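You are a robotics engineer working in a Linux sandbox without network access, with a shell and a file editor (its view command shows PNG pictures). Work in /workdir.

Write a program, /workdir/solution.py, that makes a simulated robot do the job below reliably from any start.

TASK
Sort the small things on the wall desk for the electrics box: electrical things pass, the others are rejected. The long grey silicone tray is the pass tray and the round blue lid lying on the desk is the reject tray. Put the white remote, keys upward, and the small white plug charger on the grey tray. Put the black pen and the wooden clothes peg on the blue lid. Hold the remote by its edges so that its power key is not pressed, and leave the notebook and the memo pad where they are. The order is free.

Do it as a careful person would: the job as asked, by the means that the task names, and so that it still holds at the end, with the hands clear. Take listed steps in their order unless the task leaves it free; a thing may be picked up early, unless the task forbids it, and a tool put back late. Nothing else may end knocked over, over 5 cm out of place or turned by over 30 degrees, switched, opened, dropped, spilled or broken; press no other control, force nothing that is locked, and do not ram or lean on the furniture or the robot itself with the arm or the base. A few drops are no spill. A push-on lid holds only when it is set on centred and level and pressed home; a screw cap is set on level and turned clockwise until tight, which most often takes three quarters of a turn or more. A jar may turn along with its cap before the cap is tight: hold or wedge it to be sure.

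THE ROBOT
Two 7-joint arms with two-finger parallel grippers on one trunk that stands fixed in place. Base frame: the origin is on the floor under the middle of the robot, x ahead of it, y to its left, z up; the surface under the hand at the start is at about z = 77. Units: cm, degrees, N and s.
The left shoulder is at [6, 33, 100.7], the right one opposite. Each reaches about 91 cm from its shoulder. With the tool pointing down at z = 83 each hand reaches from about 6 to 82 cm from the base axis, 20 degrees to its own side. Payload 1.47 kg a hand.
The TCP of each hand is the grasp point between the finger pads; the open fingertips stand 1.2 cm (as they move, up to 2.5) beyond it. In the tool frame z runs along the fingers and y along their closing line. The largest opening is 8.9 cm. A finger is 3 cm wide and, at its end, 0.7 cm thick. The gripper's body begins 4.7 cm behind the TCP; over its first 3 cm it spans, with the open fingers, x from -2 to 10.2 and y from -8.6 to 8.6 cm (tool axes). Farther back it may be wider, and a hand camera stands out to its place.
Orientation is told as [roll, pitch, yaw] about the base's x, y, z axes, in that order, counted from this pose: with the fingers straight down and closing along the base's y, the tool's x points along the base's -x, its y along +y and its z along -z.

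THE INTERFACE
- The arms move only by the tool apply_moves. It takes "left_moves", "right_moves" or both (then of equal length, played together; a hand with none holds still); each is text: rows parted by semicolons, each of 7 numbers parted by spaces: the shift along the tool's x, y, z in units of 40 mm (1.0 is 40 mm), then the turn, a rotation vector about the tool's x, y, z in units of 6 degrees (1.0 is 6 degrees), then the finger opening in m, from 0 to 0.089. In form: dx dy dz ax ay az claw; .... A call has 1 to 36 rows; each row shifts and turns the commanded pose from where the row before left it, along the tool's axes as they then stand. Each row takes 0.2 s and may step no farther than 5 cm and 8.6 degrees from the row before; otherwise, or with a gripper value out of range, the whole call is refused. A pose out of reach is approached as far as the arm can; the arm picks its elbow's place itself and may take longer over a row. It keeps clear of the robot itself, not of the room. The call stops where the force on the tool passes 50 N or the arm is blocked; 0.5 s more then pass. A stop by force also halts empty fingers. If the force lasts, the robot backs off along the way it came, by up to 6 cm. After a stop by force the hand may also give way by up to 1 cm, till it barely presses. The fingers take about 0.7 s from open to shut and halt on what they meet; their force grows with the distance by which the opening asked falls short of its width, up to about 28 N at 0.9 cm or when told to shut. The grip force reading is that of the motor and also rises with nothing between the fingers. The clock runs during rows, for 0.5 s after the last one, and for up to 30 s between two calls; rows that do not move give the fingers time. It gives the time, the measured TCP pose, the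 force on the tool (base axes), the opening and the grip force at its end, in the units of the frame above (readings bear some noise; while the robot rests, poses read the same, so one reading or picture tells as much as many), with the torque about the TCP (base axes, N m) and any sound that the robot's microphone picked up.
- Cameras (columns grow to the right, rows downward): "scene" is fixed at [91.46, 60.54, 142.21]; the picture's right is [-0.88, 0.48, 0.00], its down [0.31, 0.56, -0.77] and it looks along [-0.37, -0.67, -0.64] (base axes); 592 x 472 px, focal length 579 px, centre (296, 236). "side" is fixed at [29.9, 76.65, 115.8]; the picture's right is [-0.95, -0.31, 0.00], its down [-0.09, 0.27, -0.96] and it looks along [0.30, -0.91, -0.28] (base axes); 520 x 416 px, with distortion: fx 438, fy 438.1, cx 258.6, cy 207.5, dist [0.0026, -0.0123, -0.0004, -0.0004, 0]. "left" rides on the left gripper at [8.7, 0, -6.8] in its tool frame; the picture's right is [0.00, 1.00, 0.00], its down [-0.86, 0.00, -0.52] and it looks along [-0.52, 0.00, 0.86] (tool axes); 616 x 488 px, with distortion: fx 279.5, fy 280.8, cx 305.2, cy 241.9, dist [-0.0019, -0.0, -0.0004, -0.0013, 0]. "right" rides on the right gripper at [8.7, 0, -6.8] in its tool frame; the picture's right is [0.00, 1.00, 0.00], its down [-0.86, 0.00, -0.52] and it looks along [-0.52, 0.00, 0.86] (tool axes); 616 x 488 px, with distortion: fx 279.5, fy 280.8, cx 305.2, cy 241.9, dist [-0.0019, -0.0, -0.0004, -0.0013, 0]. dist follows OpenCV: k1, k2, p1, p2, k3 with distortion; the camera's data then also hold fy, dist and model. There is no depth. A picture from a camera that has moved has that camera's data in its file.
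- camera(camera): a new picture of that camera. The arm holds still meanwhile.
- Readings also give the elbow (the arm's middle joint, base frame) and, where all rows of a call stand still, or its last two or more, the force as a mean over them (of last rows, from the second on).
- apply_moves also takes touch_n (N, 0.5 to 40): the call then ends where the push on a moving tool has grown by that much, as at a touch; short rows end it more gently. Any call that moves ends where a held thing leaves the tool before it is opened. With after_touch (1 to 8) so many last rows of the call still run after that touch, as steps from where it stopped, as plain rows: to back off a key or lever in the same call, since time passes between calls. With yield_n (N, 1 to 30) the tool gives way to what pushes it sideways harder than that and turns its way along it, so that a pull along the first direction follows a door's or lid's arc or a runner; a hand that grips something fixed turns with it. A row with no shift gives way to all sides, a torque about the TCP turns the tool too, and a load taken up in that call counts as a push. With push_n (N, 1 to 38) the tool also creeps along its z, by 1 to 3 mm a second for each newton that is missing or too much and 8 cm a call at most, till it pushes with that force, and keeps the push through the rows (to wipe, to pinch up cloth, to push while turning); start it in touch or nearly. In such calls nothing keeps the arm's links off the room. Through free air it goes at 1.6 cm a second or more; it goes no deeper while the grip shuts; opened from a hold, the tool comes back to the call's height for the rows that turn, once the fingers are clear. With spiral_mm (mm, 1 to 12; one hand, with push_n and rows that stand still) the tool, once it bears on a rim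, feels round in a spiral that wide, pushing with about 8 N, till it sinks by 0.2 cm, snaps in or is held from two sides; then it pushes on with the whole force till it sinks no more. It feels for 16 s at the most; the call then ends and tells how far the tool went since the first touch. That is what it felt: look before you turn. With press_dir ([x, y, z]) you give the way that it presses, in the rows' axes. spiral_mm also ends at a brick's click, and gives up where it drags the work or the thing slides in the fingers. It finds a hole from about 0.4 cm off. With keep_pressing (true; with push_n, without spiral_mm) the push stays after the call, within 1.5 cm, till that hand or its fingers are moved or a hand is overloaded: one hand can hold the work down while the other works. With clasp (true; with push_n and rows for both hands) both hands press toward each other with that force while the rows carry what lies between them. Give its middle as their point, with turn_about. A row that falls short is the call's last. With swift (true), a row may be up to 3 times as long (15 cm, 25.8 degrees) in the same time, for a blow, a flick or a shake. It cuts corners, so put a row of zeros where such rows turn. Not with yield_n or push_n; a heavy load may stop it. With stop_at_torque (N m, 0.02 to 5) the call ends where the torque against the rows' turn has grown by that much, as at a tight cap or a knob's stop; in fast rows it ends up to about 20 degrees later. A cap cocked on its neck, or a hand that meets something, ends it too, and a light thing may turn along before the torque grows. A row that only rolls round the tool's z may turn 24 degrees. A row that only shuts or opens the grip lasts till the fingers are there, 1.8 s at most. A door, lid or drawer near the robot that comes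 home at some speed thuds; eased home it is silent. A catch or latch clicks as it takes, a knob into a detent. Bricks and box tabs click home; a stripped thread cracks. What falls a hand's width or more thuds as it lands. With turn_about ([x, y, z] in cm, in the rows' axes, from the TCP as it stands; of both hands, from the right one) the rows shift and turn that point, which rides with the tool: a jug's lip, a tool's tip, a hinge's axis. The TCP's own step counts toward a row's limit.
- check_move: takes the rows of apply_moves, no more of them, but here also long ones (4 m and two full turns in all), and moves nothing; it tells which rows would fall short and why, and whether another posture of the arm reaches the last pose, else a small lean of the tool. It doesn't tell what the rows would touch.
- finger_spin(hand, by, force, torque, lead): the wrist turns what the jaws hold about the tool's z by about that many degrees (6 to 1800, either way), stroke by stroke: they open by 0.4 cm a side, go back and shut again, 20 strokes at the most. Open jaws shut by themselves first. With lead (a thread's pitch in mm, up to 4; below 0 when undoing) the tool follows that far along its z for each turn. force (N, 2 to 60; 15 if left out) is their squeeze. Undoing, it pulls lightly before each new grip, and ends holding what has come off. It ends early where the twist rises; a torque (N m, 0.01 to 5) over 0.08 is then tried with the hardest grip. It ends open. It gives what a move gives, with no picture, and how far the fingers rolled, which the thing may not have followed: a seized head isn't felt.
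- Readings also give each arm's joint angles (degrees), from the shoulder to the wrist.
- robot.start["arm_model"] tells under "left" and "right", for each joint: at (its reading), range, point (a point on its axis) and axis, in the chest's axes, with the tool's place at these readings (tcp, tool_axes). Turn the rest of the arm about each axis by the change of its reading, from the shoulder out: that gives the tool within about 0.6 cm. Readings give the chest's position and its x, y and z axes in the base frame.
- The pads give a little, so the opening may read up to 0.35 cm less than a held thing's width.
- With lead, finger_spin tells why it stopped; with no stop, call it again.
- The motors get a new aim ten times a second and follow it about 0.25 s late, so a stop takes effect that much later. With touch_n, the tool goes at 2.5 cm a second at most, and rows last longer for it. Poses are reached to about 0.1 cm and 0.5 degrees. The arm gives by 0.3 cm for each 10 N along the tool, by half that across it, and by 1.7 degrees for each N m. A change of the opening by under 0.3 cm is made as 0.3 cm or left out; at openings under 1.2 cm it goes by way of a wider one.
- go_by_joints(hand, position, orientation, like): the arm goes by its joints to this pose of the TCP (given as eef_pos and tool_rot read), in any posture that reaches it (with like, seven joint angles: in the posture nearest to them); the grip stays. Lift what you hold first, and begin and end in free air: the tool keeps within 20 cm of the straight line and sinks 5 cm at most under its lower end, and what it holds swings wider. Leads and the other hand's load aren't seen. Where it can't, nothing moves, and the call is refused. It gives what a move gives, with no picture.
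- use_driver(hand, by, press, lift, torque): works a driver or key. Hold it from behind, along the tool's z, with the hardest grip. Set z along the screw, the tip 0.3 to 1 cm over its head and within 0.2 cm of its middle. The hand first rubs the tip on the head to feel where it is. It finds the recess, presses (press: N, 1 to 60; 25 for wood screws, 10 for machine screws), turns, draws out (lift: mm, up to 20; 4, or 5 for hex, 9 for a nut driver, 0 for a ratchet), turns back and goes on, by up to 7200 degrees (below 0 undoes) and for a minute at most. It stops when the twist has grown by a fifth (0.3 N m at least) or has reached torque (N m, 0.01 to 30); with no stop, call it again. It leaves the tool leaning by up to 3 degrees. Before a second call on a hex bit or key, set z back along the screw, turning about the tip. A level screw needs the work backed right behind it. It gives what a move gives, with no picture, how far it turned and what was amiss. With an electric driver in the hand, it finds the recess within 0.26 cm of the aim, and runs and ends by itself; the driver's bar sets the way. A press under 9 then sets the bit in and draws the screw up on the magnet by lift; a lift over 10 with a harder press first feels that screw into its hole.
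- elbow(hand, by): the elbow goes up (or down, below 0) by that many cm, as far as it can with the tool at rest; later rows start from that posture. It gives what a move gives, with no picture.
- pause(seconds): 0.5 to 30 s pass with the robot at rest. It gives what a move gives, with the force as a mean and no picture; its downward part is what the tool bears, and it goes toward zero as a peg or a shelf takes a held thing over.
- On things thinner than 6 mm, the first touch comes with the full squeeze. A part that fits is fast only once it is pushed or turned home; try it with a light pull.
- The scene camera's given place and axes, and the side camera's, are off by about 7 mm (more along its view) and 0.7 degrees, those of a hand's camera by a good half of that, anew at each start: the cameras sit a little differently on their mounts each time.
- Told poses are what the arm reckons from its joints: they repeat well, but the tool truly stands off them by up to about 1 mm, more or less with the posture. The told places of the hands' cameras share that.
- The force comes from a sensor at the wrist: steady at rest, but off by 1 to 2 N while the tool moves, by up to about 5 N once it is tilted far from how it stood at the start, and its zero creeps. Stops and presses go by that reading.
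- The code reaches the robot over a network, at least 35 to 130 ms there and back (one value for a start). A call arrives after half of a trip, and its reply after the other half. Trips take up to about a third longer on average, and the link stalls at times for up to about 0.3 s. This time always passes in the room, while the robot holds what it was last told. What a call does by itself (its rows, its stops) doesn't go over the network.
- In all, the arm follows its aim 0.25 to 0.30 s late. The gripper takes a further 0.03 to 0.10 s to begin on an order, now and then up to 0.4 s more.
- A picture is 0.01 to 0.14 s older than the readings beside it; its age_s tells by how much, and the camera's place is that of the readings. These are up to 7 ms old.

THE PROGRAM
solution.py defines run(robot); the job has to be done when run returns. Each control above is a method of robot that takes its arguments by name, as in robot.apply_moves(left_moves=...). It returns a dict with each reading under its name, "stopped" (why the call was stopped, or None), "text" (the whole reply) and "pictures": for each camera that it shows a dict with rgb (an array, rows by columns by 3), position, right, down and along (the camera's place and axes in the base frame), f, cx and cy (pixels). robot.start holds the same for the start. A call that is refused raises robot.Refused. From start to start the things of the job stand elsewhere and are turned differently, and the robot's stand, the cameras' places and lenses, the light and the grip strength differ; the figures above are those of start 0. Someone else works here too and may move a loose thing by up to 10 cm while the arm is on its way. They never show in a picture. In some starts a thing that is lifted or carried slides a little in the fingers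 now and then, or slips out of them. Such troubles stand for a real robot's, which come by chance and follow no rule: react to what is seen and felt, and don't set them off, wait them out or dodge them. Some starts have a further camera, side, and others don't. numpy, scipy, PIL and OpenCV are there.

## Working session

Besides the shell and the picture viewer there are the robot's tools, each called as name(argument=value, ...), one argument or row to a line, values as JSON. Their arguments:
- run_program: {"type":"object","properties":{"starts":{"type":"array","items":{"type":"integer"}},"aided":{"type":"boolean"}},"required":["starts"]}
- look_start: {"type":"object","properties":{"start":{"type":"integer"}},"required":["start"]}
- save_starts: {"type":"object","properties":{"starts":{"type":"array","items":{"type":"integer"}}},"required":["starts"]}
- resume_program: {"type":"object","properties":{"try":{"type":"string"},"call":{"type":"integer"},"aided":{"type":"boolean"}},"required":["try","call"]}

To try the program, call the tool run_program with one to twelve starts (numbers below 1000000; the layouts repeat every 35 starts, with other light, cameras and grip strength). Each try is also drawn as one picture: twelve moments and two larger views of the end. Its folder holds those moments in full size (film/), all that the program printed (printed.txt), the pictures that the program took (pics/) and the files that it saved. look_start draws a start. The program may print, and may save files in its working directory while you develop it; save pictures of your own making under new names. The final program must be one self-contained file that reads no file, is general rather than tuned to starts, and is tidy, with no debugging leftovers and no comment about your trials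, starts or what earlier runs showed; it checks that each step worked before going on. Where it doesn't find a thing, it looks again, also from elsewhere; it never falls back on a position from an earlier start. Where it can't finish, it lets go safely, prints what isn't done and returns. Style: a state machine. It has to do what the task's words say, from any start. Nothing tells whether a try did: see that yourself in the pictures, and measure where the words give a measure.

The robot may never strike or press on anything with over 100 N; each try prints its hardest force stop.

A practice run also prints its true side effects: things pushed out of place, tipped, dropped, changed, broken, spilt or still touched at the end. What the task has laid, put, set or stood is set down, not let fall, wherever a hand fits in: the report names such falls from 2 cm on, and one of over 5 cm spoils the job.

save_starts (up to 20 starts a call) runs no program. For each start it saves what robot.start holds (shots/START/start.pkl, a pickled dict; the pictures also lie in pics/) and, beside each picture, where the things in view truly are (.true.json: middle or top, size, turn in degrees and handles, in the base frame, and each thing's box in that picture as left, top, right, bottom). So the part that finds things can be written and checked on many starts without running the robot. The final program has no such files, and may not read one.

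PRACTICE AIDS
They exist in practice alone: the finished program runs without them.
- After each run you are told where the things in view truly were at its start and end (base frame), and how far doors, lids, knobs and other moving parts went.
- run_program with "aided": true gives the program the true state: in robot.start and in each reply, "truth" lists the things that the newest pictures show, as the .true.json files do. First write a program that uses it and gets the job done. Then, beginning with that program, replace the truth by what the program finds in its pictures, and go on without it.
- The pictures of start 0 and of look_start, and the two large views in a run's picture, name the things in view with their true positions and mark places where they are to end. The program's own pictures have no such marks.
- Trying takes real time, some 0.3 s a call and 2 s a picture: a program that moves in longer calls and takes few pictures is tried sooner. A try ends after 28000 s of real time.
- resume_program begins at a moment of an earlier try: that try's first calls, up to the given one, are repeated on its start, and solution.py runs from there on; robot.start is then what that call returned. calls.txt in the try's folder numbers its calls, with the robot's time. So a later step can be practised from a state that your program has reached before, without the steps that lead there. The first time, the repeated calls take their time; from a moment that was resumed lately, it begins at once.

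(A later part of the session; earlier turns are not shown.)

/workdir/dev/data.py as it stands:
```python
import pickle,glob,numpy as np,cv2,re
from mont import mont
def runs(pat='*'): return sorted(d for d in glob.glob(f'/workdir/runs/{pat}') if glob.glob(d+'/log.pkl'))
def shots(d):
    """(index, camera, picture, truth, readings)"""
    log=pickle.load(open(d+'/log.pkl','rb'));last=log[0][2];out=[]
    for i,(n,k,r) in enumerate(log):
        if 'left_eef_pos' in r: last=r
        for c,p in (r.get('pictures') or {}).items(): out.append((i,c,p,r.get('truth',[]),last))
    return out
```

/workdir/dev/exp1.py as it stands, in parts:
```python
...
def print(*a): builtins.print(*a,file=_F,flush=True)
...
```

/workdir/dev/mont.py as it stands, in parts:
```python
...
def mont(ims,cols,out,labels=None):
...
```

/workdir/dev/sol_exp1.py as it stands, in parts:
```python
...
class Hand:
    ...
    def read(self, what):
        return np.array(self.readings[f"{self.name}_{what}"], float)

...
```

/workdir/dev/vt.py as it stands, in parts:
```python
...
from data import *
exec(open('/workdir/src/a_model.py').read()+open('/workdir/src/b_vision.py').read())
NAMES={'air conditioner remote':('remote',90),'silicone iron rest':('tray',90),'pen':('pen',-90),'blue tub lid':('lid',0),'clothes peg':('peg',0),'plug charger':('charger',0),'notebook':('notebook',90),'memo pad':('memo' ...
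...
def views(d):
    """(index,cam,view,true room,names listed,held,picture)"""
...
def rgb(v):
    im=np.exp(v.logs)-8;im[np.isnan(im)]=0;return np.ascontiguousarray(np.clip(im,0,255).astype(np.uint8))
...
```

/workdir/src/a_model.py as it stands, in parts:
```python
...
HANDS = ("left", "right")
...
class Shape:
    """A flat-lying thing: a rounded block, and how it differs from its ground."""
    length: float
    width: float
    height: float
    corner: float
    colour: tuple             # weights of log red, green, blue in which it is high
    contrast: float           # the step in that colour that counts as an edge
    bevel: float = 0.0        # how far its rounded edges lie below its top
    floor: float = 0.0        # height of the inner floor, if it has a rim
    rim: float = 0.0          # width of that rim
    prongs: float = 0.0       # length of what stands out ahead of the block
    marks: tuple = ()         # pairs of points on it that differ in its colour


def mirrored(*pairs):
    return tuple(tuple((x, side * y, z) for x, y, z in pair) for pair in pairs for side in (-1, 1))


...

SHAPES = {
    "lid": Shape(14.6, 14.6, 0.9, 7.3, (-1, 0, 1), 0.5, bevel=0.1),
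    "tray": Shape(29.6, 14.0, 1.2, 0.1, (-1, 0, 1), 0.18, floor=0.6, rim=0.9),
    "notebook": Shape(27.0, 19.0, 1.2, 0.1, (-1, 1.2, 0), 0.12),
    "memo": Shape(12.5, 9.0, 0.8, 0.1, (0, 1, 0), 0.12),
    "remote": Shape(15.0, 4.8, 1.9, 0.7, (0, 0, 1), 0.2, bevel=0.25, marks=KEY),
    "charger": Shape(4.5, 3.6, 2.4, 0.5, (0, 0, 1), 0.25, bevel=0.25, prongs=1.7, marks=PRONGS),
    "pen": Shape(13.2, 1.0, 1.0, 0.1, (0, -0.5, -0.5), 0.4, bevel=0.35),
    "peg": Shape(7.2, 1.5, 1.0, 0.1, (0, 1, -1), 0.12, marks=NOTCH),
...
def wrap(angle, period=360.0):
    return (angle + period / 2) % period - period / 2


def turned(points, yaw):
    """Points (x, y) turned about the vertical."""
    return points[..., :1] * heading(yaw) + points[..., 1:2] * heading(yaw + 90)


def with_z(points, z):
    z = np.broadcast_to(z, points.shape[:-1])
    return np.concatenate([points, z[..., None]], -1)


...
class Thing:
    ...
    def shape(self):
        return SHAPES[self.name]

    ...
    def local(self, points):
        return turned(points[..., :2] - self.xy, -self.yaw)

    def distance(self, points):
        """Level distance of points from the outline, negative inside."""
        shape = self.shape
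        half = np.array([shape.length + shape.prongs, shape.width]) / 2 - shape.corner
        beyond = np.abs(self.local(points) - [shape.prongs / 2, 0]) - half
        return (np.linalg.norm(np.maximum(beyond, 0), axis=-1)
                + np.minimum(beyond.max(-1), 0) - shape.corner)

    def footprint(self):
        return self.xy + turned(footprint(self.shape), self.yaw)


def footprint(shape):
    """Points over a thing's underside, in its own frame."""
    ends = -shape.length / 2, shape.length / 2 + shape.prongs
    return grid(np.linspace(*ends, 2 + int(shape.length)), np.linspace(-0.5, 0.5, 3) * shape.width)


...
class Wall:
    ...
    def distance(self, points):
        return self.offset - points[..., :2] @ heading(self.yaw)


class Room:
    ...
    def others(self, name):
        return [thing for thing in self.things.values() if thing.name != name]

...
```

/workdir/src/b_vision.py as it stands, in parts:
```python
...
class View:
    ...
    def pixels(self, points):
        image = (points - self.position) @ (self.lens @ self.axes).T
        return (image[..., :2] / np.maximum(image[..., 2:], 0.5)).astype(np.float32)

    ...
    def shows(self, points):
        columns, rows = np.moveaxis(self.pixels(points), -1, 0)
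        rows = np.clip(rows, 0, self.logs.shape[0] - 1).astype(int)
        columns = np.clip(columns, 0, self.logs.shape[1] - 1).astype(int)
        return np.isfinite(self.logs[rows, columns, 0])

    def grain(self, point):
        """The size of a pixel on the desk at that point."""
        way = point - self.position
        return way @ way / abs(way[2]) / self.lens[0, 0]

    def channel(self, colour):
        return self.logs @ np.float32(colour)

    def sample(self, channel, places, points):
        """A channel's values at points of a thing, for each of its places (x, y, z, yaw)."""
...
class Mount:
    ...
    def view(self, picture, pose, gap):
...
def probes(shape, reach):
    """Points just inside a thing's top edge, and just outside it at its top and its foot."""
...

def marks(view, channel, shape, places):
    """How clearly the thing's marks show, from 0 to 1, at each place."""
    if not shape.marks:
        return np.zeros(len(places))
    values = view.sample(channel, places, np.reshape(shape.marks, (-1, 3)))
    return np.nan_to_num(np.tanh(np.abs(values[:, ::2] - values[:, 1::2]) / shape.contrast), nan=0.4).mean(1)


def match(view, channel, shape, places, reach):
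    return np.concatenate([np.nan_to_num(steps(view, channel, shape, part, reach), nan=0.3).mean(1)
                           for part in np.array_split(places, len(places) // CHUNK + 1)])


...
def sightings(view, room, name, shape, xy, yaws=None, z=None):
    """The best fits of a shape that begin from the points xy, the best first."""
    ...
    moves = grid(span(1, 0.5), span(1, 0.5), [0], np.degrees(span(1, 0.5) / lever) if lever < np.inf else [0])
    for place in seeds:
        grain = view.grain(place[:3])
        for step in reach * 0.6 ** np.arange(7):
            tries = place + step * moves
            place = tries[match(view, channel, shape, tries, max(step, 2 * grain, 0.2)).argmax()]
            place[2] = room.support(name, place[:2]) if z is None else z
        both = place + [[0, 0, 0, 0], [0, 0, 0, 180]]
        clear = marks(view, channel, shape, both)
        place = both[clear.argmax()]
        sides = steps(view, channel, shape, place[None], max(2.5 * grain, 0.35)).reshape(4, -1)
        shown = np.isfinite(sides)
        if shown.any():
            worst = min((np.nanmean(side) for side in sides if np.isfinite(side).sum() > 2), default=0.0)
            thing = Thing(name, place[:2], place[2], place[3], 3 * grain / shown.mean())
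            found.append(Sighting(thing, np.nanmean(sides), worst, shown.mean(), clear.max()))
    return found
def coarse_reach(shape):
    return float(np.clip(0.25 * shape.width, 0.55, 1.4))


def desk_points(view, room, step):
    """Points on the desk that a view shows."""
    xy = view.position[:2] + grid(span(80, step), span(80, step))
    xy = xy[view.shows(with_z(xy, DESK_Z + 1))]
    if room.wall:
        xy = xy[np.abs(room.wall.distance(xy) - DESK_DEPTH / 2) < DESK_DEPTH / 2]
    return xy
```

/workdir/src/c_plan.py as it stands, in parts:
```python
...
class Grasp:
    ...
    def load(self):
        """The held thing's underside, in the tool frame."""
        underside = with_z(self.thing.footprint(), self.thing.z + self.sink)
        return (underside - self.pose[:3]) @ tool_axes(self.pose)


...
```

View /workdir/dev/m.png

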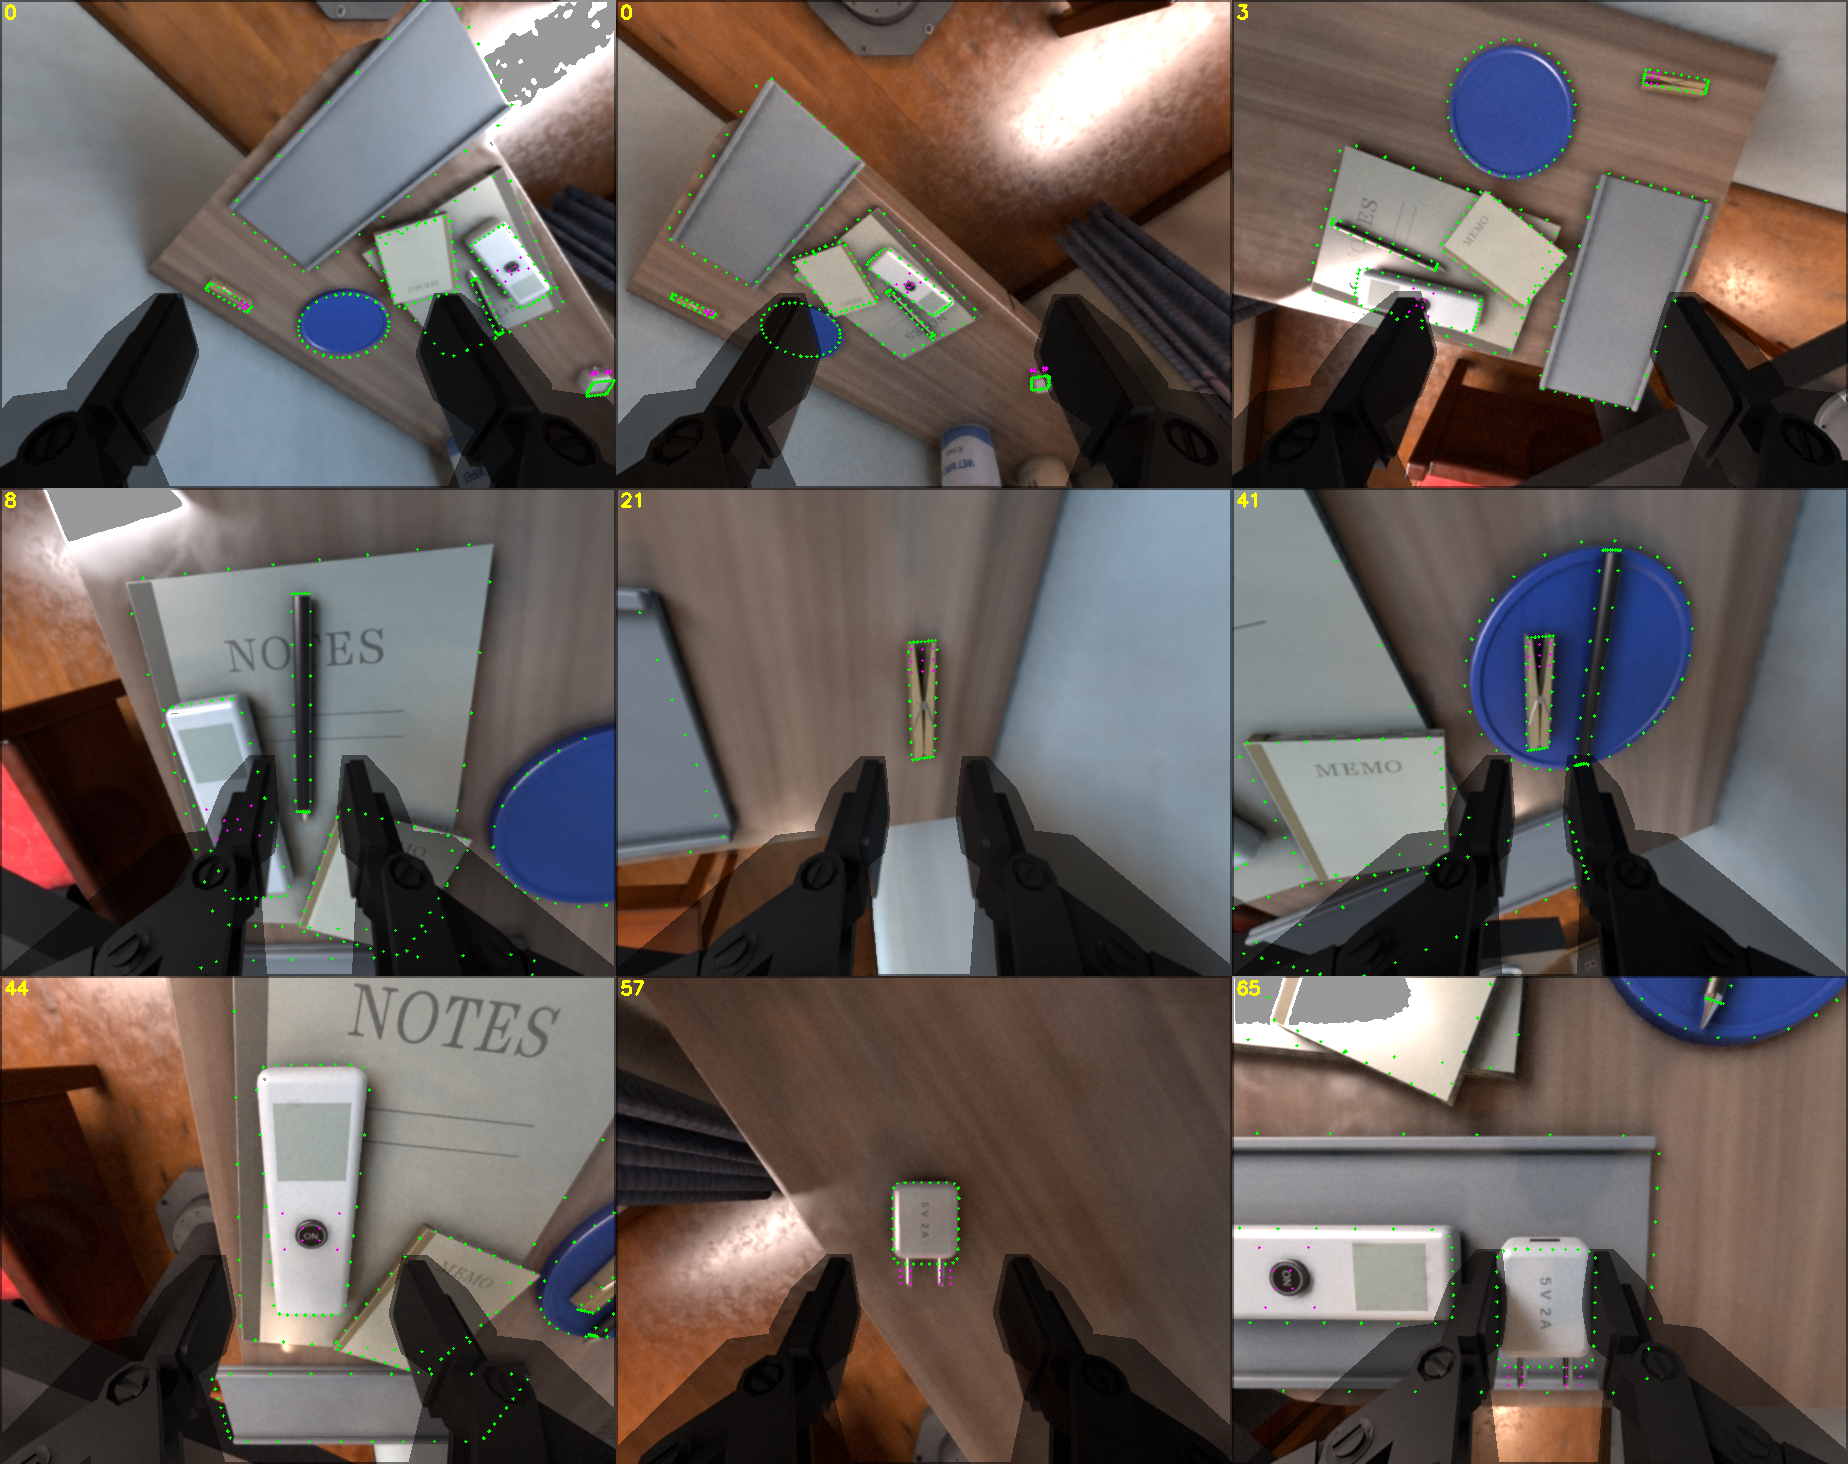

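```bash
cd /workdir/dev; cat > v2.py <<'E'
from vt import *
import collections
R=[]
for d in runs():
    for i,c,v,room,listed,held,p in views(d):
        if c not in HANDS: continue
        for n in listed:
            if n=='tub': continue
            th=room.things[n];sh=th.shape
            if th.error>6: continue
            if v.shows(with_z(th.footprint(),th.top)).mean()<.5: continue
            f=sightings(v,room,n,sh,th.xy+np.zeros((1,2)),np.array([th.yaw]),th.z)
            if not f: continue
            s=f[0]
            R.append(dict(run=d[-11:],i=i,c=c,n=n,e=s.thing.xy-th.xy,dy=wrap(s.thing.yaw-th.yaw),s=(s.edges,s.worst,s.shown,s.marks),held=held,pos=v.position,axes=v.axes,P=np.append(th.xy,th.top),shift=(v.position-p['position'])@v.axes.T,yaw=th.yaw))
pickle.dump(R,open('R.pkl','wb'))
for n in SHAPES:
    for near in (0,1):
        Q=[r for r in R if r['n']==n and r['s'][2]>.8 and (np.linalg.norm(r['P']-r['pos'])<24)==near and not r['held']]
        if not Q: continue
        e=np.array([turned(r['e'],-r['yaw']) for r in Q]);s=np.array([r['s'] for r in Q]);dy=np.array([r['dy'] for r in Q])
        print(n,'near' if near else 'far ',len(Q),'bias',np.median(e,0).round(2),'p90',np.percentile(np.abs(e),90,axis=0).round(2),'max',np.abs(e).max(0).round(2),'yaw90 %.1f flip %.2f'%(np.percentile(np.abs(wrap(dy,180)),90),np.mean(np.abs(dy)>90)),'edges',np.percentile(s[:,0],[0,10,50]).round(2),'worst',np.percentile(s[:,1],[0,10,50]).round(2),'marks',np.percentile(s[:,3],[0,10,50]).round(2))
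E
time python v2.py; cat > v3.py <<'E'
import pickle,numpy as np
R=pickle.load(open('R.pkl','rb'))
for key in sorted({(r['run'],r['c']) for r in R}):
    Q=[r for r in R if (r['run'],r['c'])==key and r['s'][2]>.8 and r['s'][0]>.6 and r['n'] in('lid','remote','peg','charger','memo','notebook','pen')]
    if len(Q)<10: continue
    A=[];b=[]
    for r in Q:
        C=r['axes'];q=C@(r['P']-r['pos']);q2=C@(r['P']+np.append(r['e'],0)-r['pos'])
        u=q[:2]/q[2];res=q2[:2]/q2[2]-u
        J=np.array([[1,0,-u[0]],[0,1,-u[1]]])/q[2]
        X=np.array([[0,-q[2],q[1]],[q[2],0,-q[0]],[-q[1],q[0],0]])
        w=min(q[2],30)
        A.append(w*np.hstack([-J,J@X*np.pi/180,u[:,None]/100]));b.append(w*res)
    A=np.vstack(A);b=np.concatenate(b)
    W=np.ones(len(b))
    for k in range(6):
        x=np.linalg.lstsq(A*W[:,None],b*W,rcond=None)[0];W=1/np.sqrt(1+((b-A@x)/.08)**2)
    print(key,len(Q),'used',Q[-1]['shift'].round(1),'extra shift',x[:3].round(2),'rot',x[3:6].round(2),'f%',x[6].round(1),'rms %.2f -> %.2f'%(np.std(b),np.std(b-A@x)))
E
python v3.py
```

```text
lid far  31 bias [ 0.08 -0.01] p90 [0.39 0.45] max [0.49 0.73] yaw90 0.0 flip 0.00 edges [0.95 0.95 0.97] worst [0.88 0.93 0.96] marks [0. 0. 0.]
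lid near 16 bias [-0.06  0.11] p90 [0.23 0.24] max [0.25 0.36] yaw90 0.0 flip 0.00 edges [0.78 0.83 0.94] worst [0.52 0.74 0.91] marks [0. 0. 0.]
tray far  26 bias [ 0.2  -0.03] p90 [0.67 0.31] max [1.22 0.66] yaw90 1.0 flip 0.00 edges [0.72 0.74 0.91] worst [-0.03  0.02  0.83] marks [0. 0. 0.]
tray near 1 bias [-0.59 -0.  ] p90 [0.59 0.  ] max [0.59 0.  ] yaw90 0.4 flip 0.00 edges [0.67 0.67 0.67] worst [0.05 0.05 0.05] marks [0. 0. 0.]
notebook far  31 bias [-0.09  0.01] p90 [0.45 0.43] max [0.82 0.63] yaw90 1.8 flip 0.00 edges [0.77 0.82 0.86] worst [0.32 0.49 0.73] marks [0. 0. 0.]
memo far  31 bias [-0.1  -0.42] p90 [0.56 0.64] max [0.86 0.73] yaw90 1.4 flip 0.00 edges [0.85 0.95 0.98] worst [0.74 0.81 0.93] marks [0. 0. 0.]
memo near 3 bias [ 0.21 -0.2 ] p90 [0.39 0.25] max [0.43 0.26] yaw90 2.9 flip 0.00 edges [0.79 0.81 0.86] worst [0.29 0.34 0.51] marks [0. 0. 0.]
remote far  35 bias [-0.06  0.05] p90 [0.49 0.43] max [0.63 1.5 ] yaw90 3.0 flip 0.00 edges [0.76 0.83 0.98] worst [0.4  0.48 0.96] marks [0.4  0.85 1.  ]
remote near 27 bias [ 0.16 -0.01] p90 [0.3  0.12] max [0.35 0.18] yaw90 1.1 flip 0.00 edges [0.86 0.89 0.95] worst [0.49 0.61 0.84] marks [1. 1. 1.]
charger far  27 bias [-0.11 -0.04] p90 [0.44 0.4 ] max [0.65 0.57] yaw90 6.3 flip 0.26 edges [0.98 0.99 1.  ] worst [0.95 0.99 1.  ] marks [0.19 0.35 0.53]
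charger near 26 bias [-0.07 -0.01] p90 [0.23 0.18] max [0.33 0.27] yaw90 1.9 flip 0.08 edges [0.82 0.97 0.99] worst [0.38 0.95 0.99] marks [0.34 0.45 0.75]
pen far  36 bias [-0.07  0.24] p90 [0.93 0.77] max [1.56 0.98] yaw90 2.9 flip 0.00 edges [0.37 0.55 0.91] worst [0.01 0.3  0.8 ] marks [0. 0. 0.]
pen near 31 bias [-0.09  0.3 ] p90 [0.31 0.52] max [0.49 1.13] yaw90 1.4 flip 0.00 edges [0.68 0.81 0.89] worst [0.44 0.57 0.8 ] marks [0. 0. 0.]
peg far  35 bias [ 0.07 -0.25] p90 [0.61 0.79] max [1.13 1.32] yaw90 10.4 flip 0.51 edges [0.6  0.67 0.81] worst [0.31 0.54 0.7 ] marks [0.1  0.17 0.41]
peg near 29 bias [ 0.02 -0.03] p90 [0.33 0.23] max [0.37 0.32] yaw90 1.1 flip 0.17 edges [0.52 0.68 0.84] worst [0.28 0.45 0.7 ] marks [0.24 0.32 0.73]
('/004_start0', 'left') 21 used [-0.2 -0.2  0.2] extra shift [-0.13  0.25 -0.39] rot [0.22 0.25 0.35] f% 1.4 rms 0.17 -> 0.15
('/004_start0', 'right') 17 used [ 0.1 -0.2  1.2] extra shift [-0.09 -0.05 -0.62] rot [-0.41  0.69  0.04] f% 2.0 rms 0.22 -> 0.18
('/005_start4', 'left') 19 used [ 0.3 -0.5 -0.2] extra shift [-0.05  0.32  0.52] rot [ 0.3  -0.05 -0.38] f% -1.0 rms 0.19 -> 0.12
('/005_start4', 'right') 14 used [ 0.1 -0.2 -0. ] extra shift [-0.2   0.09  0.17] rot [-0.52  0.26 -0.36] f% -0.3 rms 0.28 -> 0.18
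('/005_start6', 'left') 28 used [-0.3 -0.1 -0.2] extra shift [ 0.11  0.09 -0.32] rot [-0.35 -0.32  0.25] f% 0.8 rms 0.23 -> 0.15
('/007_start1', 'left') 18 used [0.5 0.2 0.2] extra shift [ 0.1   0.07 -1.36] rot [-0.12  0.    0.14] f% 3.1 rms 0.18 -> 0.13
('/007_start2', 'left') 13 used [ 0.2 -0.1  0.4] extra shift [-0.08  0.14 -0.17] rot [-0.28 -0.05 -0.04] f% 0.6 rms 0.23 -> 0.11
('/007_start3', 'left') 17 used [-0.3 -0.   0.8] extra shift [0.18 0.24 0.08] rot [ 0.87 -0.54  0.1 ] f% -0.7 rms 0.30 -> 0.28
('/007_start3', 'right') 11 used [-0.1  0.2  1. ] extra shift [-0.13 -0.46 -0.82] rot [-1.63  0.07 -0.3 ] f% 2.6 rms 0.25 -> 0.14
('/007_start5', 'left') 15 used [ 0.2  0.1 -0.2] extra shift [-0.15  0.18  0.09] rot [-0.15  0.44 -0.44] f% -0.7 rms 0.18 -> 0.11
('/007_start7', 'left') 17 used [ 0.4 -0.1 -0.4] extra shift [0.01 0.08 0.28] rot [ 0.21 -0.12 -0.37] f% -1.7 rms 0.18 -> 0.11
('/007_start8', 'left') 19 used [ 0.1  0.2 -0.6] extra shift [-0.04  0.01 -0.66] rot [-0.33  0.06 -0.21] f% 2.0 rms 0.22 -> 0.17
('/007_start8', 'right') 14 used [ 0.2 -0.3  1.4] extra shift [-0.38  0.03 -0.32] rot [-0.37  0.88 -0.58] f% 1.0 rms 0.26 -> 0.21
('/007_start9', 'left') 21 used [-0.4 -0.8  0.4] extra shift [ 0.04  0.06 -0.4 ] rot [-0.07 -0.07 -0.33] f% 0.5 rms 0.19 -> 0.15
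('005_start10', 'left') 21 used [ 0.1 -0.3  1.2] extra shift [ 0.08  0.21 -0.1 ] rot [ 0.34 -0.18 -0.14] f% -1.0 rms 0.20 -> 0.15
('005_start10', 'right') 10 used [-0.2  0.1 -0.2] extra shift [-0.55 -0.2  -1.44] rot [-0.85  1.28 -0.07] f% 6.5 rms 0.20 -> 0.13
('005_start17', 'left') 18 used [-0.1  0.   0.2] extra shift [ 0.12  0.02 -0.47] rot [-0.22 -0.34  0.47] f% 1.1 rms 0.16 -> 0.11
('007_start11', 'left') 18 used [ 0.2  0.1 -0.2] extra shift [-0.43 -0.19 -0.3 ] rot [-0.52  0.84 -0.44] f% -1.3 rms 0.21 -> 0.17
('007_start11', 'right') 10 used [-0.4  0.1  0.6] extra shift [ 0.07  0.1  -0.65] rot [ 0.16 -0.17 -0.55] f% 1.6 rms 0.13 -> 0.12
real	0m20.910s
user	0m20.974s
sys	0m0.679s
```

```bash
cd /workdir/dev; cat > v4.py <<'E'
from vt import *
def crop(v,th,half=(8,2.5),res=.04,z=None):
    X,Y=np.meshgrid(np.arange(-half[0],half[0],res),np.arange(half[1],-half[1],-res))
    P=with_z(th.xy+turned(np.stack([X,Y],-1),th.yaw),th.z+(z if z is not None else th.shape.height-th.shape.bevel))
    u=v.pixels(P);return cv2.remap(rgb(v),u,None,cv2.INTER_LINEAR)
if __name__=='__main__':
  name=sys.argv[1];half=eval(sys.argv[2]);res=float(sys.argv[3]);ims=[];lab=[];cols=int(sys.argv[4])
  for d in runs():
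    k=0
    for i,c,v,room,listed,held,p in views(d):
        if c not in HANDS or name not in listed or held: continue
        th=room.things[name]
        if v.shows(with_z(th.footprint(),th.top)).mean()<.7: continue
        if i==0: continue
        k+=1
        if k>4: break
        im=np.clip(crop(v,th,half,res)*1.4,0,255).astype(np.uint8)
        s=sightings(v,room,name,th.shape,th.xy+np.zeros((1,2)),np.array([th.yaw]),th.z)[0]
        for q in th.local(s.thing.xy+turned(probes(th.shape,0)[:32,:2],s.thing.yaw)):
            cv2.circle(im,(int((q[0]+half[0])/res),int((half[1]-q[1])/res)),1,(0,255,0),-1)
        ims.append(im);lab.append('%s %d %.2f %.2f'%(d[-2:],i,s.edges,s.marks))
  mont(ims[:48],cols,'/workdir/dev/m.png',lab)
E
python v4.py pen "(8,2)" .04 4
```

```text
(no output)
```

View /workdir/dev/m.png

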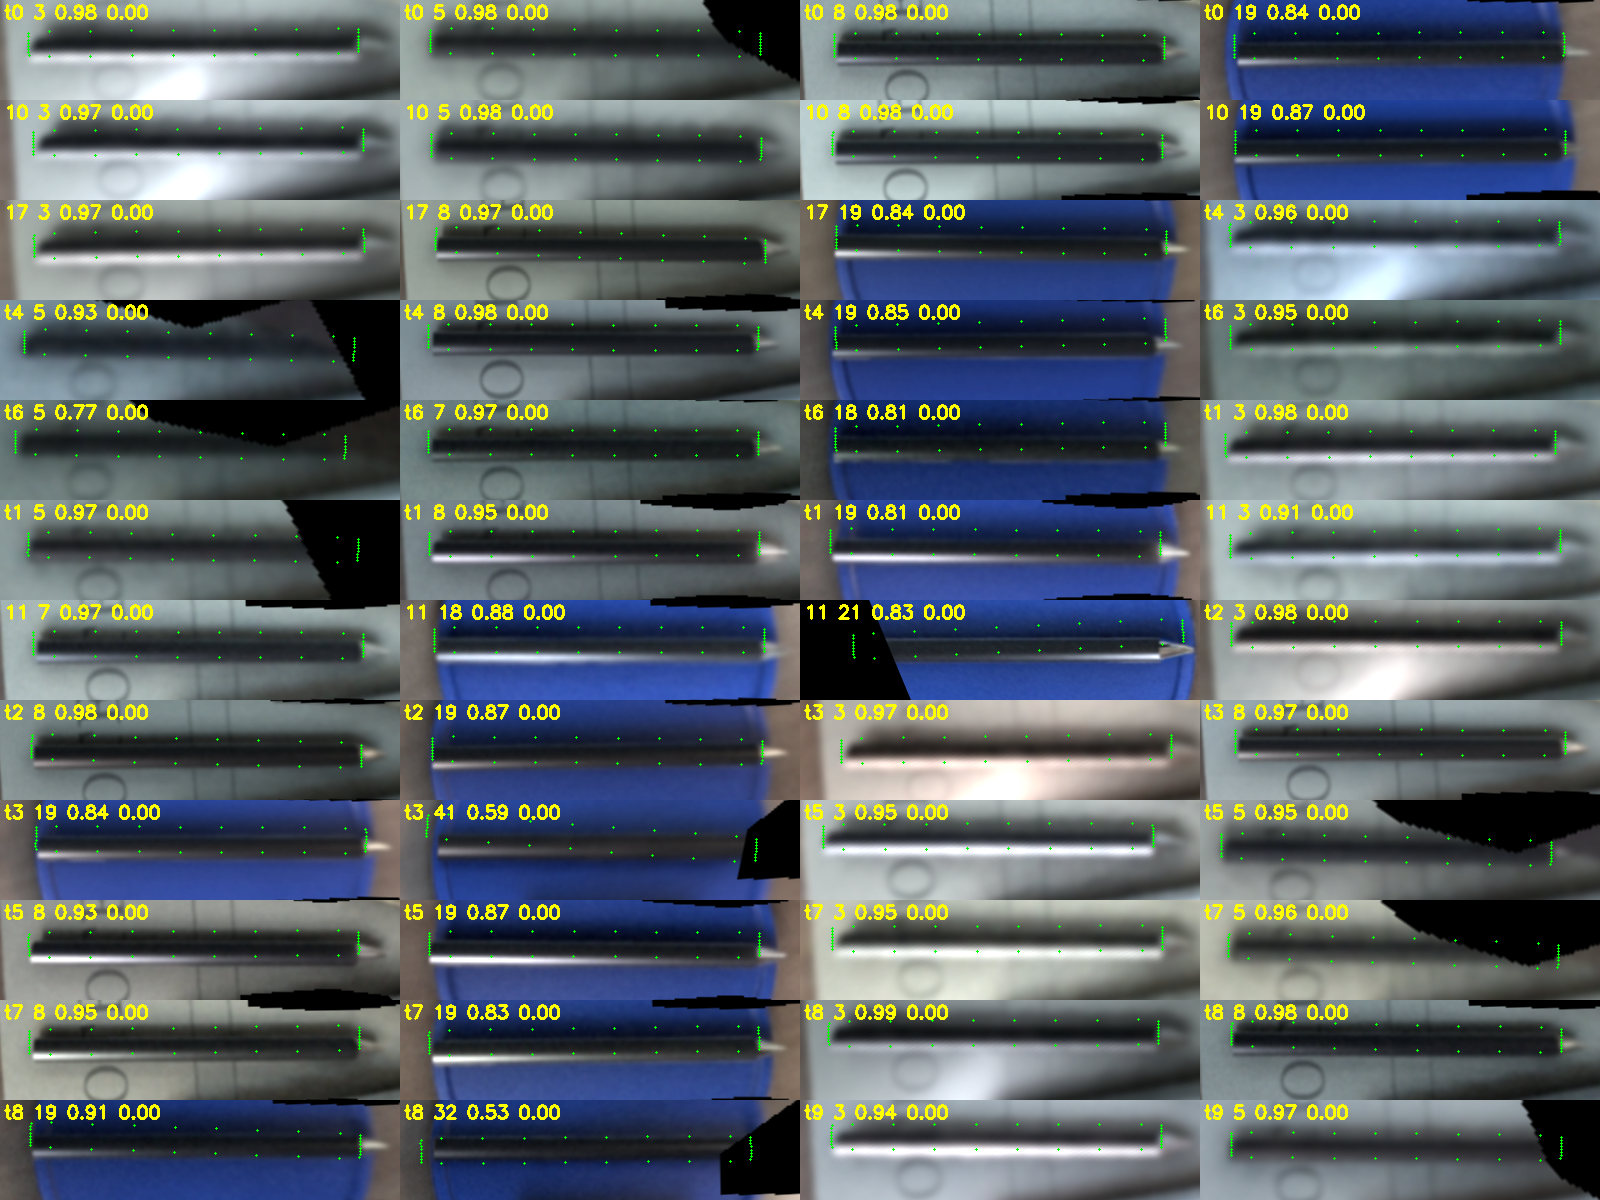

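```bash
cd /workdir/dev; python v4.py peg "(4.8,1.8)" .03 5; cp m.png m1.png; python v4.py charger "(4.6,2.8)" .04 7
```

```text
(no output)
```

View /workdir/dev/m1.png

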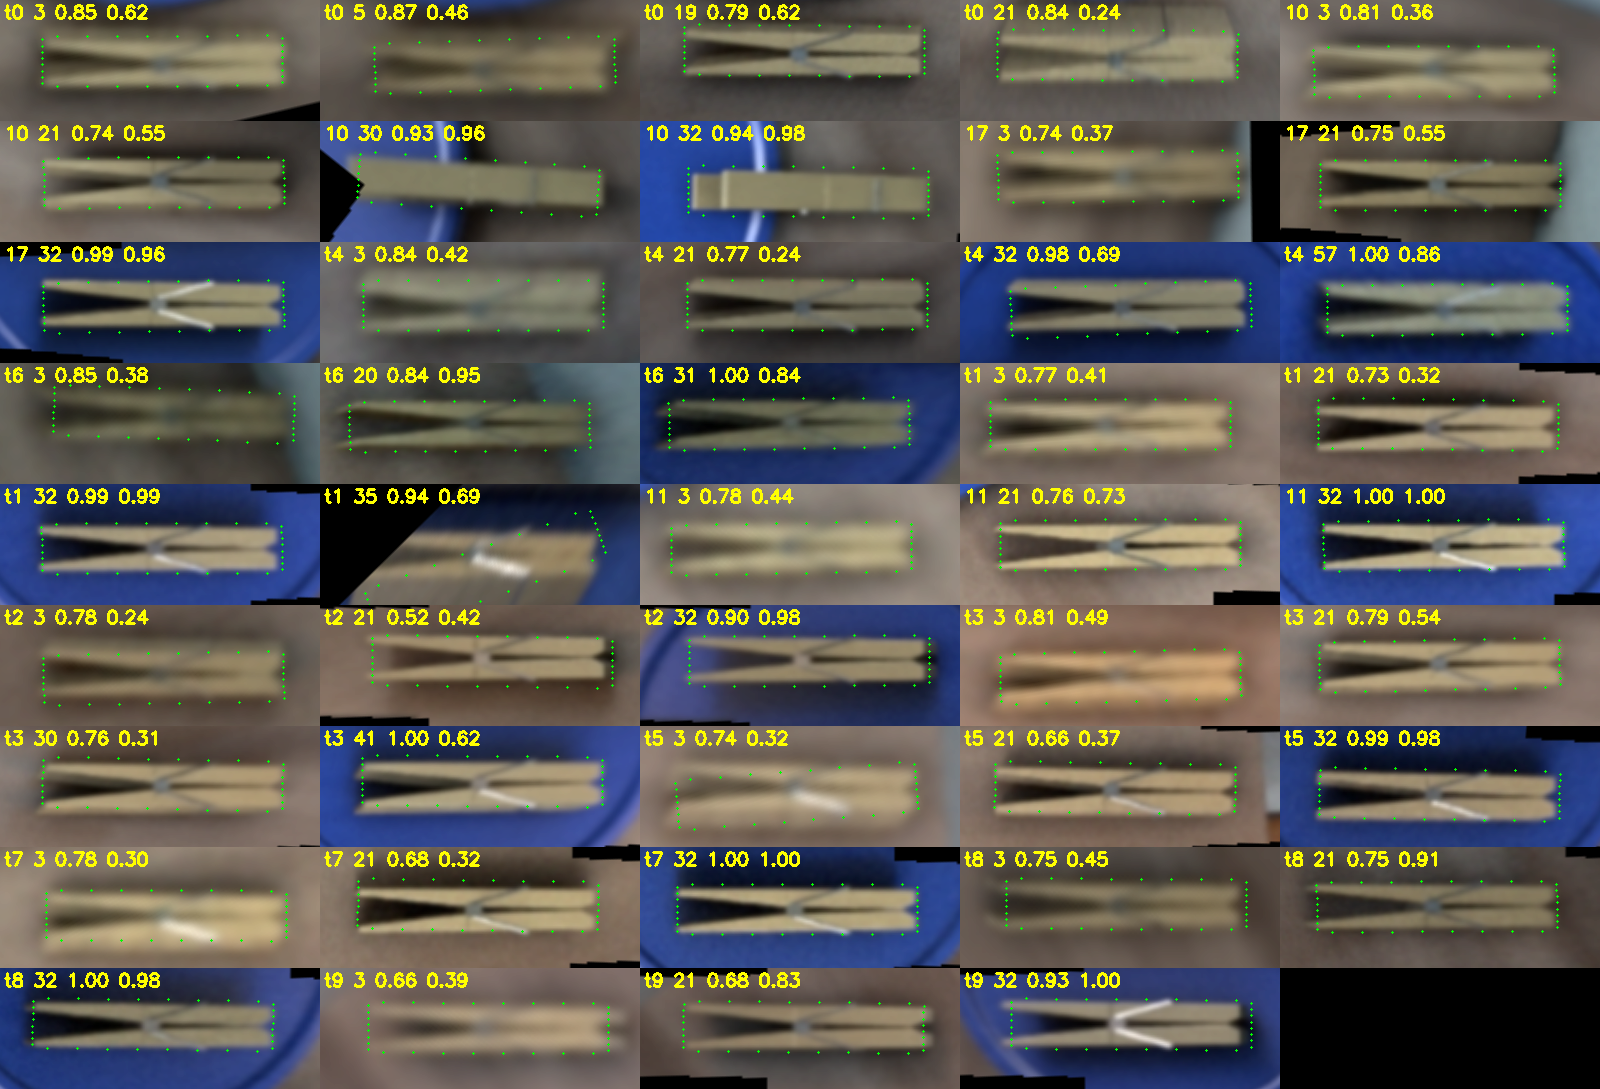

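View /workdir/dev/m.png

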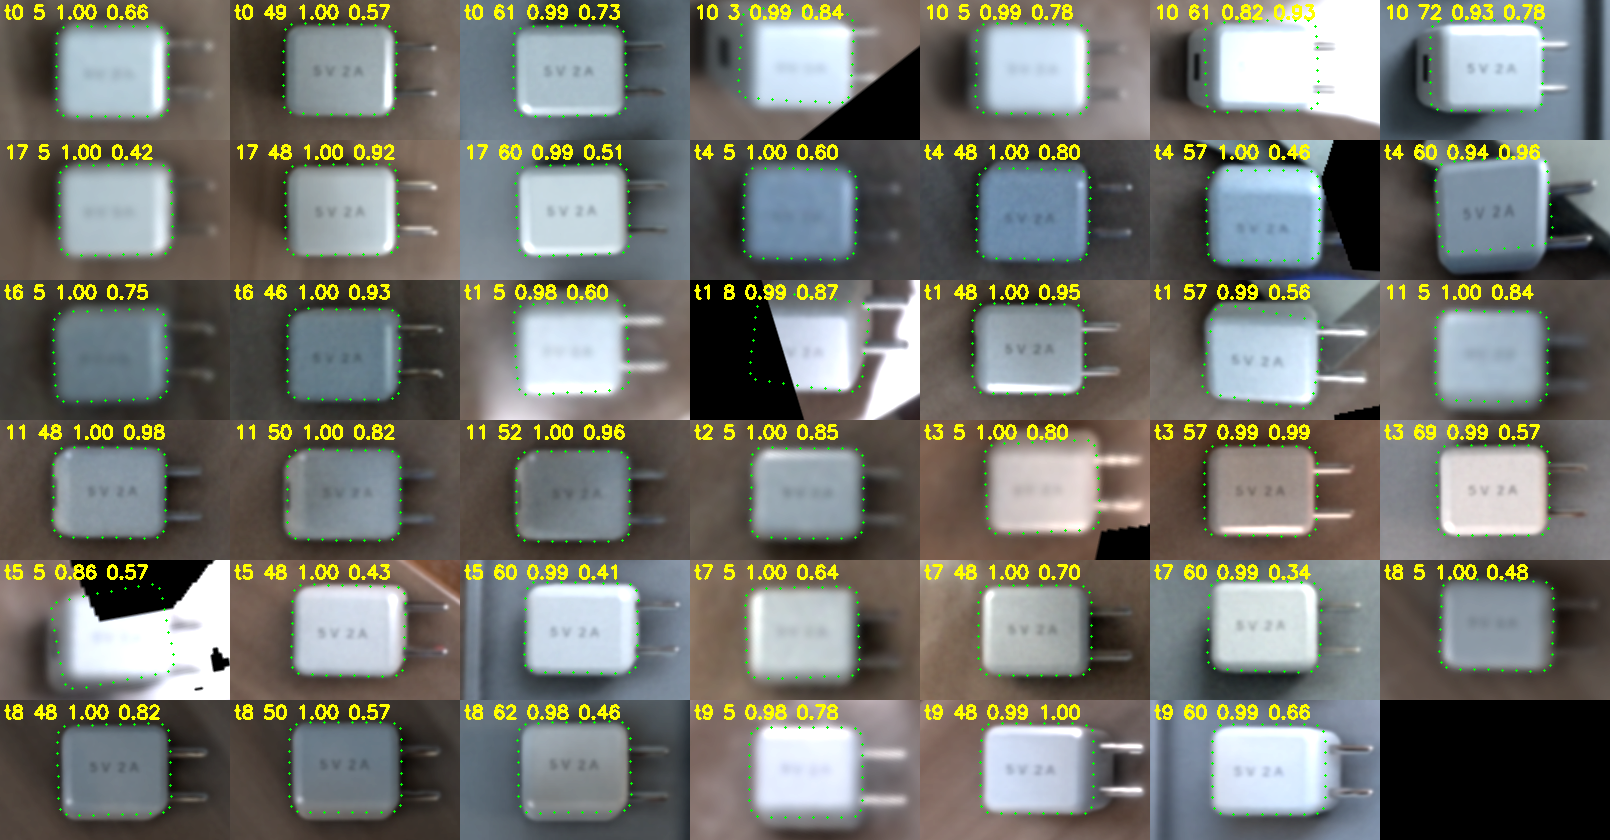

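```bash
cd /workdir/src; python - <<'E'
s=open('a_model.py').read()
a=s.index('def mirrored');b=s.index('SHAPES = {')
s=s[:a]+'''KEY = tuple((x, 2.1, y, -1.6, 1.6) for x in (-0.9, -0.1) for y in (-0.4, 0.4))
NOTCH = tuple((x, 0.9, y, -0.58, 0.58) for x in (-3.0, -2.5, -2.0) for y in (-0.17, 0.17))
PRONGS = tuple((x, 1.2, side * y, side * 0.3, side * 1.5)
               for x in (2.8, 3.2, 3.6) for y in (0.78, 0.9, 1.02) for side in (-1, 1))

'''+s[b:]
s=s.replace("    marks: tuple = ()         # pairs of points on it that differ in its colour","    marks: tuple = ()         # x, z and y of a spot, and the y on each side where it is not")
s=s.replace("(0, -0.5, -0.5), 0.4","(0.6, -0.6, -1), 0.45")
open('a_model.py','w').write(s)
s=open('b_vision.py').read()
a=s.index('def marks(');b=s.index('def match(')
s=s[:a]+'''def marks(view, shape, places):
    """How clearly the thing's marks show, from 0 to 1, at each place."""
    if not shape.marks:
        return np.zeros(len(places))
    points = np.array([(x, y, z) for x, z, *across in shape.marks for y in across])
    values = view.sample(view.channel((0, 1, 0)), places, points).reshape(len(places), -1, 3)
    ridges = np.abs(values[..., 0] - np.median(values, -1))
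    return np.nan_to_num(np.tanh(ridges / 0.3), nan=0.05).mean(1)


'''+s[b:]
s=s.replace("marks(view, channel, shape, both)","marks(view, shape, both)")
open('b_vision.py','w').write(s)
E
cd ../dev; python v2.py | cut -c1-220; cat > v5.py <<'E'
from vt import *
cv2.setNumThreads(1)
part=int(sys.argv[1]);R=[]
for d in runs()[part::2]:
    for i,c,v,room,listed,held,p in views(d):
        if held: continue
        for n in SHAPES:
            if n=='tub' or n not in room.things: continue
            th=room.things[n];sh=th.shape;t0=time.time()
            xy=desk_points(v,room,1.3*coarse_reach(sh))
            if c in HANDS: xy=xy[np.linalg.norm(xy-v.position[:2],axis=1)<2.0*(v.position[2]-77)]
            if not len(xy): continue
            f=sightings(v,room,n,sh,xy)
            R.append(dict(run=d,i=i,c=c,n=n,t=time.time()-t0,listed=n in listed,vis=v.shows(with_z(th.footprint(),th.top)).mean(),grain=v.grain(np.append(th.xy,77)),
              f=[dict(d=np.linalg.norm(s.thing.xy-th.xy),dy=wrap(s.thing.yaw-th.yaw),xy=s.thing.xy,z=s.thing.z,yaw=s.thing.yaw,e=s.edges,w=s.worst,sh=s.shown,m=s.marks,g=v.grain(np.append(s.thing.xy,77)),
                 on=[o.name for o in room.others(n) if o.distance(s.thing.xy)<.5]) for s in f]))
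pickle.dump(R,open(f'G{part}.pkl','wb'))
E
export OPENBLAS_NUM_THREADS=1; (time python v5.py 0) 2>&1 & (time python v5.py 1) 2>&1; wait
```

```text
lid far  31 bias [ 0.08 -0.01] p90 [0.39 0.45] max [0.49 0.73] yaw90 0.0 flip 0.00 edges [0.95 0.95 0.97] worst [0.88 0.93 0.96] marks [0. 0. 0.]
lid near 16 bias [-0.06  0.11] p90 [0.23 0.24] max [0.25 0.36] yaw90 0.0 flip 0.00 edges [0.78 0.83 0.94] worst [0.52 0.74 0.91] marks [0. 0. 0.]
tray far  26 bias [ 0.2  -0.03] p90 [0.67 0.31] max [1.22 0.66] yaw90 1.0 flip 0.00 edges [0.72 0.74 0.91] worst [-0.03  0.02  0.83] marks [0. 0. 0.]
tray near 1 bias [-0.59 -0.  ] p90 [0.59 0.  ] max [0.59 0.  ] yaw90 0.4 flip 0.00 edges [0.67 0.67 0.67] worst [0.05 0.05 0.05] marks [0. 0. 0.]
notebook far  31 bias [-0.09  0.01] p90 [0.45 0.43] max [0.82 0.63] yaw90 1.8 flip 0.00 edges [0.77 0.82 0.86] worst [0.32 0.49 0.73] marks [0. 0. 0.]
memo far  31 bias [-0.1  -0.42] p90 [0.56 0.64] max [0.86 0.73] yaw90 1.4 flip 0.00 edges [0.85 0.95 0.98] worst [0.74 0.81 0.93] marks [0. 0. 0.]
memo near 3 bias [ 0.21 -0.2 ] p90 [0.39 0.25] max [0.43 0.26] yaw90 2.9 flip 0.00 edges [0.79 0.81 0.86] worst [0.29 0.34 0.51] marks [0. 0. 0.]
remote far  35 bias [-0.06  0.05] p90 [0.49 0.43] max [0.63 1.5 ] yaw90 3.0 flip 0.00 edges [0.76 0.83 0.98] worst [0.4  0.48 0.96] marks [0.05 0.59 0.98]
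remote near 27 bias [ 0.16 -0.01] p90 [0.3  0.12] max [0.35 0.18] yaw90 1.1 flip 0.00 edges [0.86 0.89 0.95] worst [0.49 0.61 0.84] marks [1. 1. 1.]
charger far  27 bias [-0.11 -0.04] p90 [0.44 0.4 ] max [0.65 0.57] yaw90 6.3 flip 0.15 edges [0.98 0.99 1.  ] worst [0.95 0.99 1.  ] marks [0.   0.03 0.13]
charger near 26 bias [-0.07 -0.01] p90 [0.23 0.18] max [0.33 0.27] yaw90 1.9 flip 0.00 edges [0.82 0.97 0.99] worst [0.38 0.95 0.99] marks [0.08 0.14 0.48]
pen far  35 bias [-0.06  0.25] p90 [0.93 0.87] max [1.47 1.17] yaw90 3.1 flip 0.00 edges [0.32 0.51 0.89] worst [-0.01  0.31  0.77] marks [0. 0. 0.]
pen near 31 bias [-0.11  0.25] p90 [0.47 0.42] max [0.59 0.64] yaw90 2.4 flip 0.00 edges [0.59 0.77 0.89] worst [-0.45  0.32  0.73] marks [0. 0. 0.]
peg far  35 bias [ 0.07 -0.25] p90 [0.61 0.79] max [1.13 1.32] yaw90 10.4 flip 0.17 edges [0.6  0.67 0.81] worst [0.31 0.54 0.7 ] marks [0.06 0.11 0.48]
peg near 29 bias [ 0.02 -0.03] p90 [0.33 0.23] max [0.37 0.32] yaw90 1.1 flip 0.00 edges [0.52 0.68 0.84] worst [0.28 0.45 0.7 ] marks [0.19 0.49 0.94]

real	0m59.583s
user	0m58.340s
sys	0m0.562s

real	1m7.884s
user	1m6.758s
sys	0m0.605s
```

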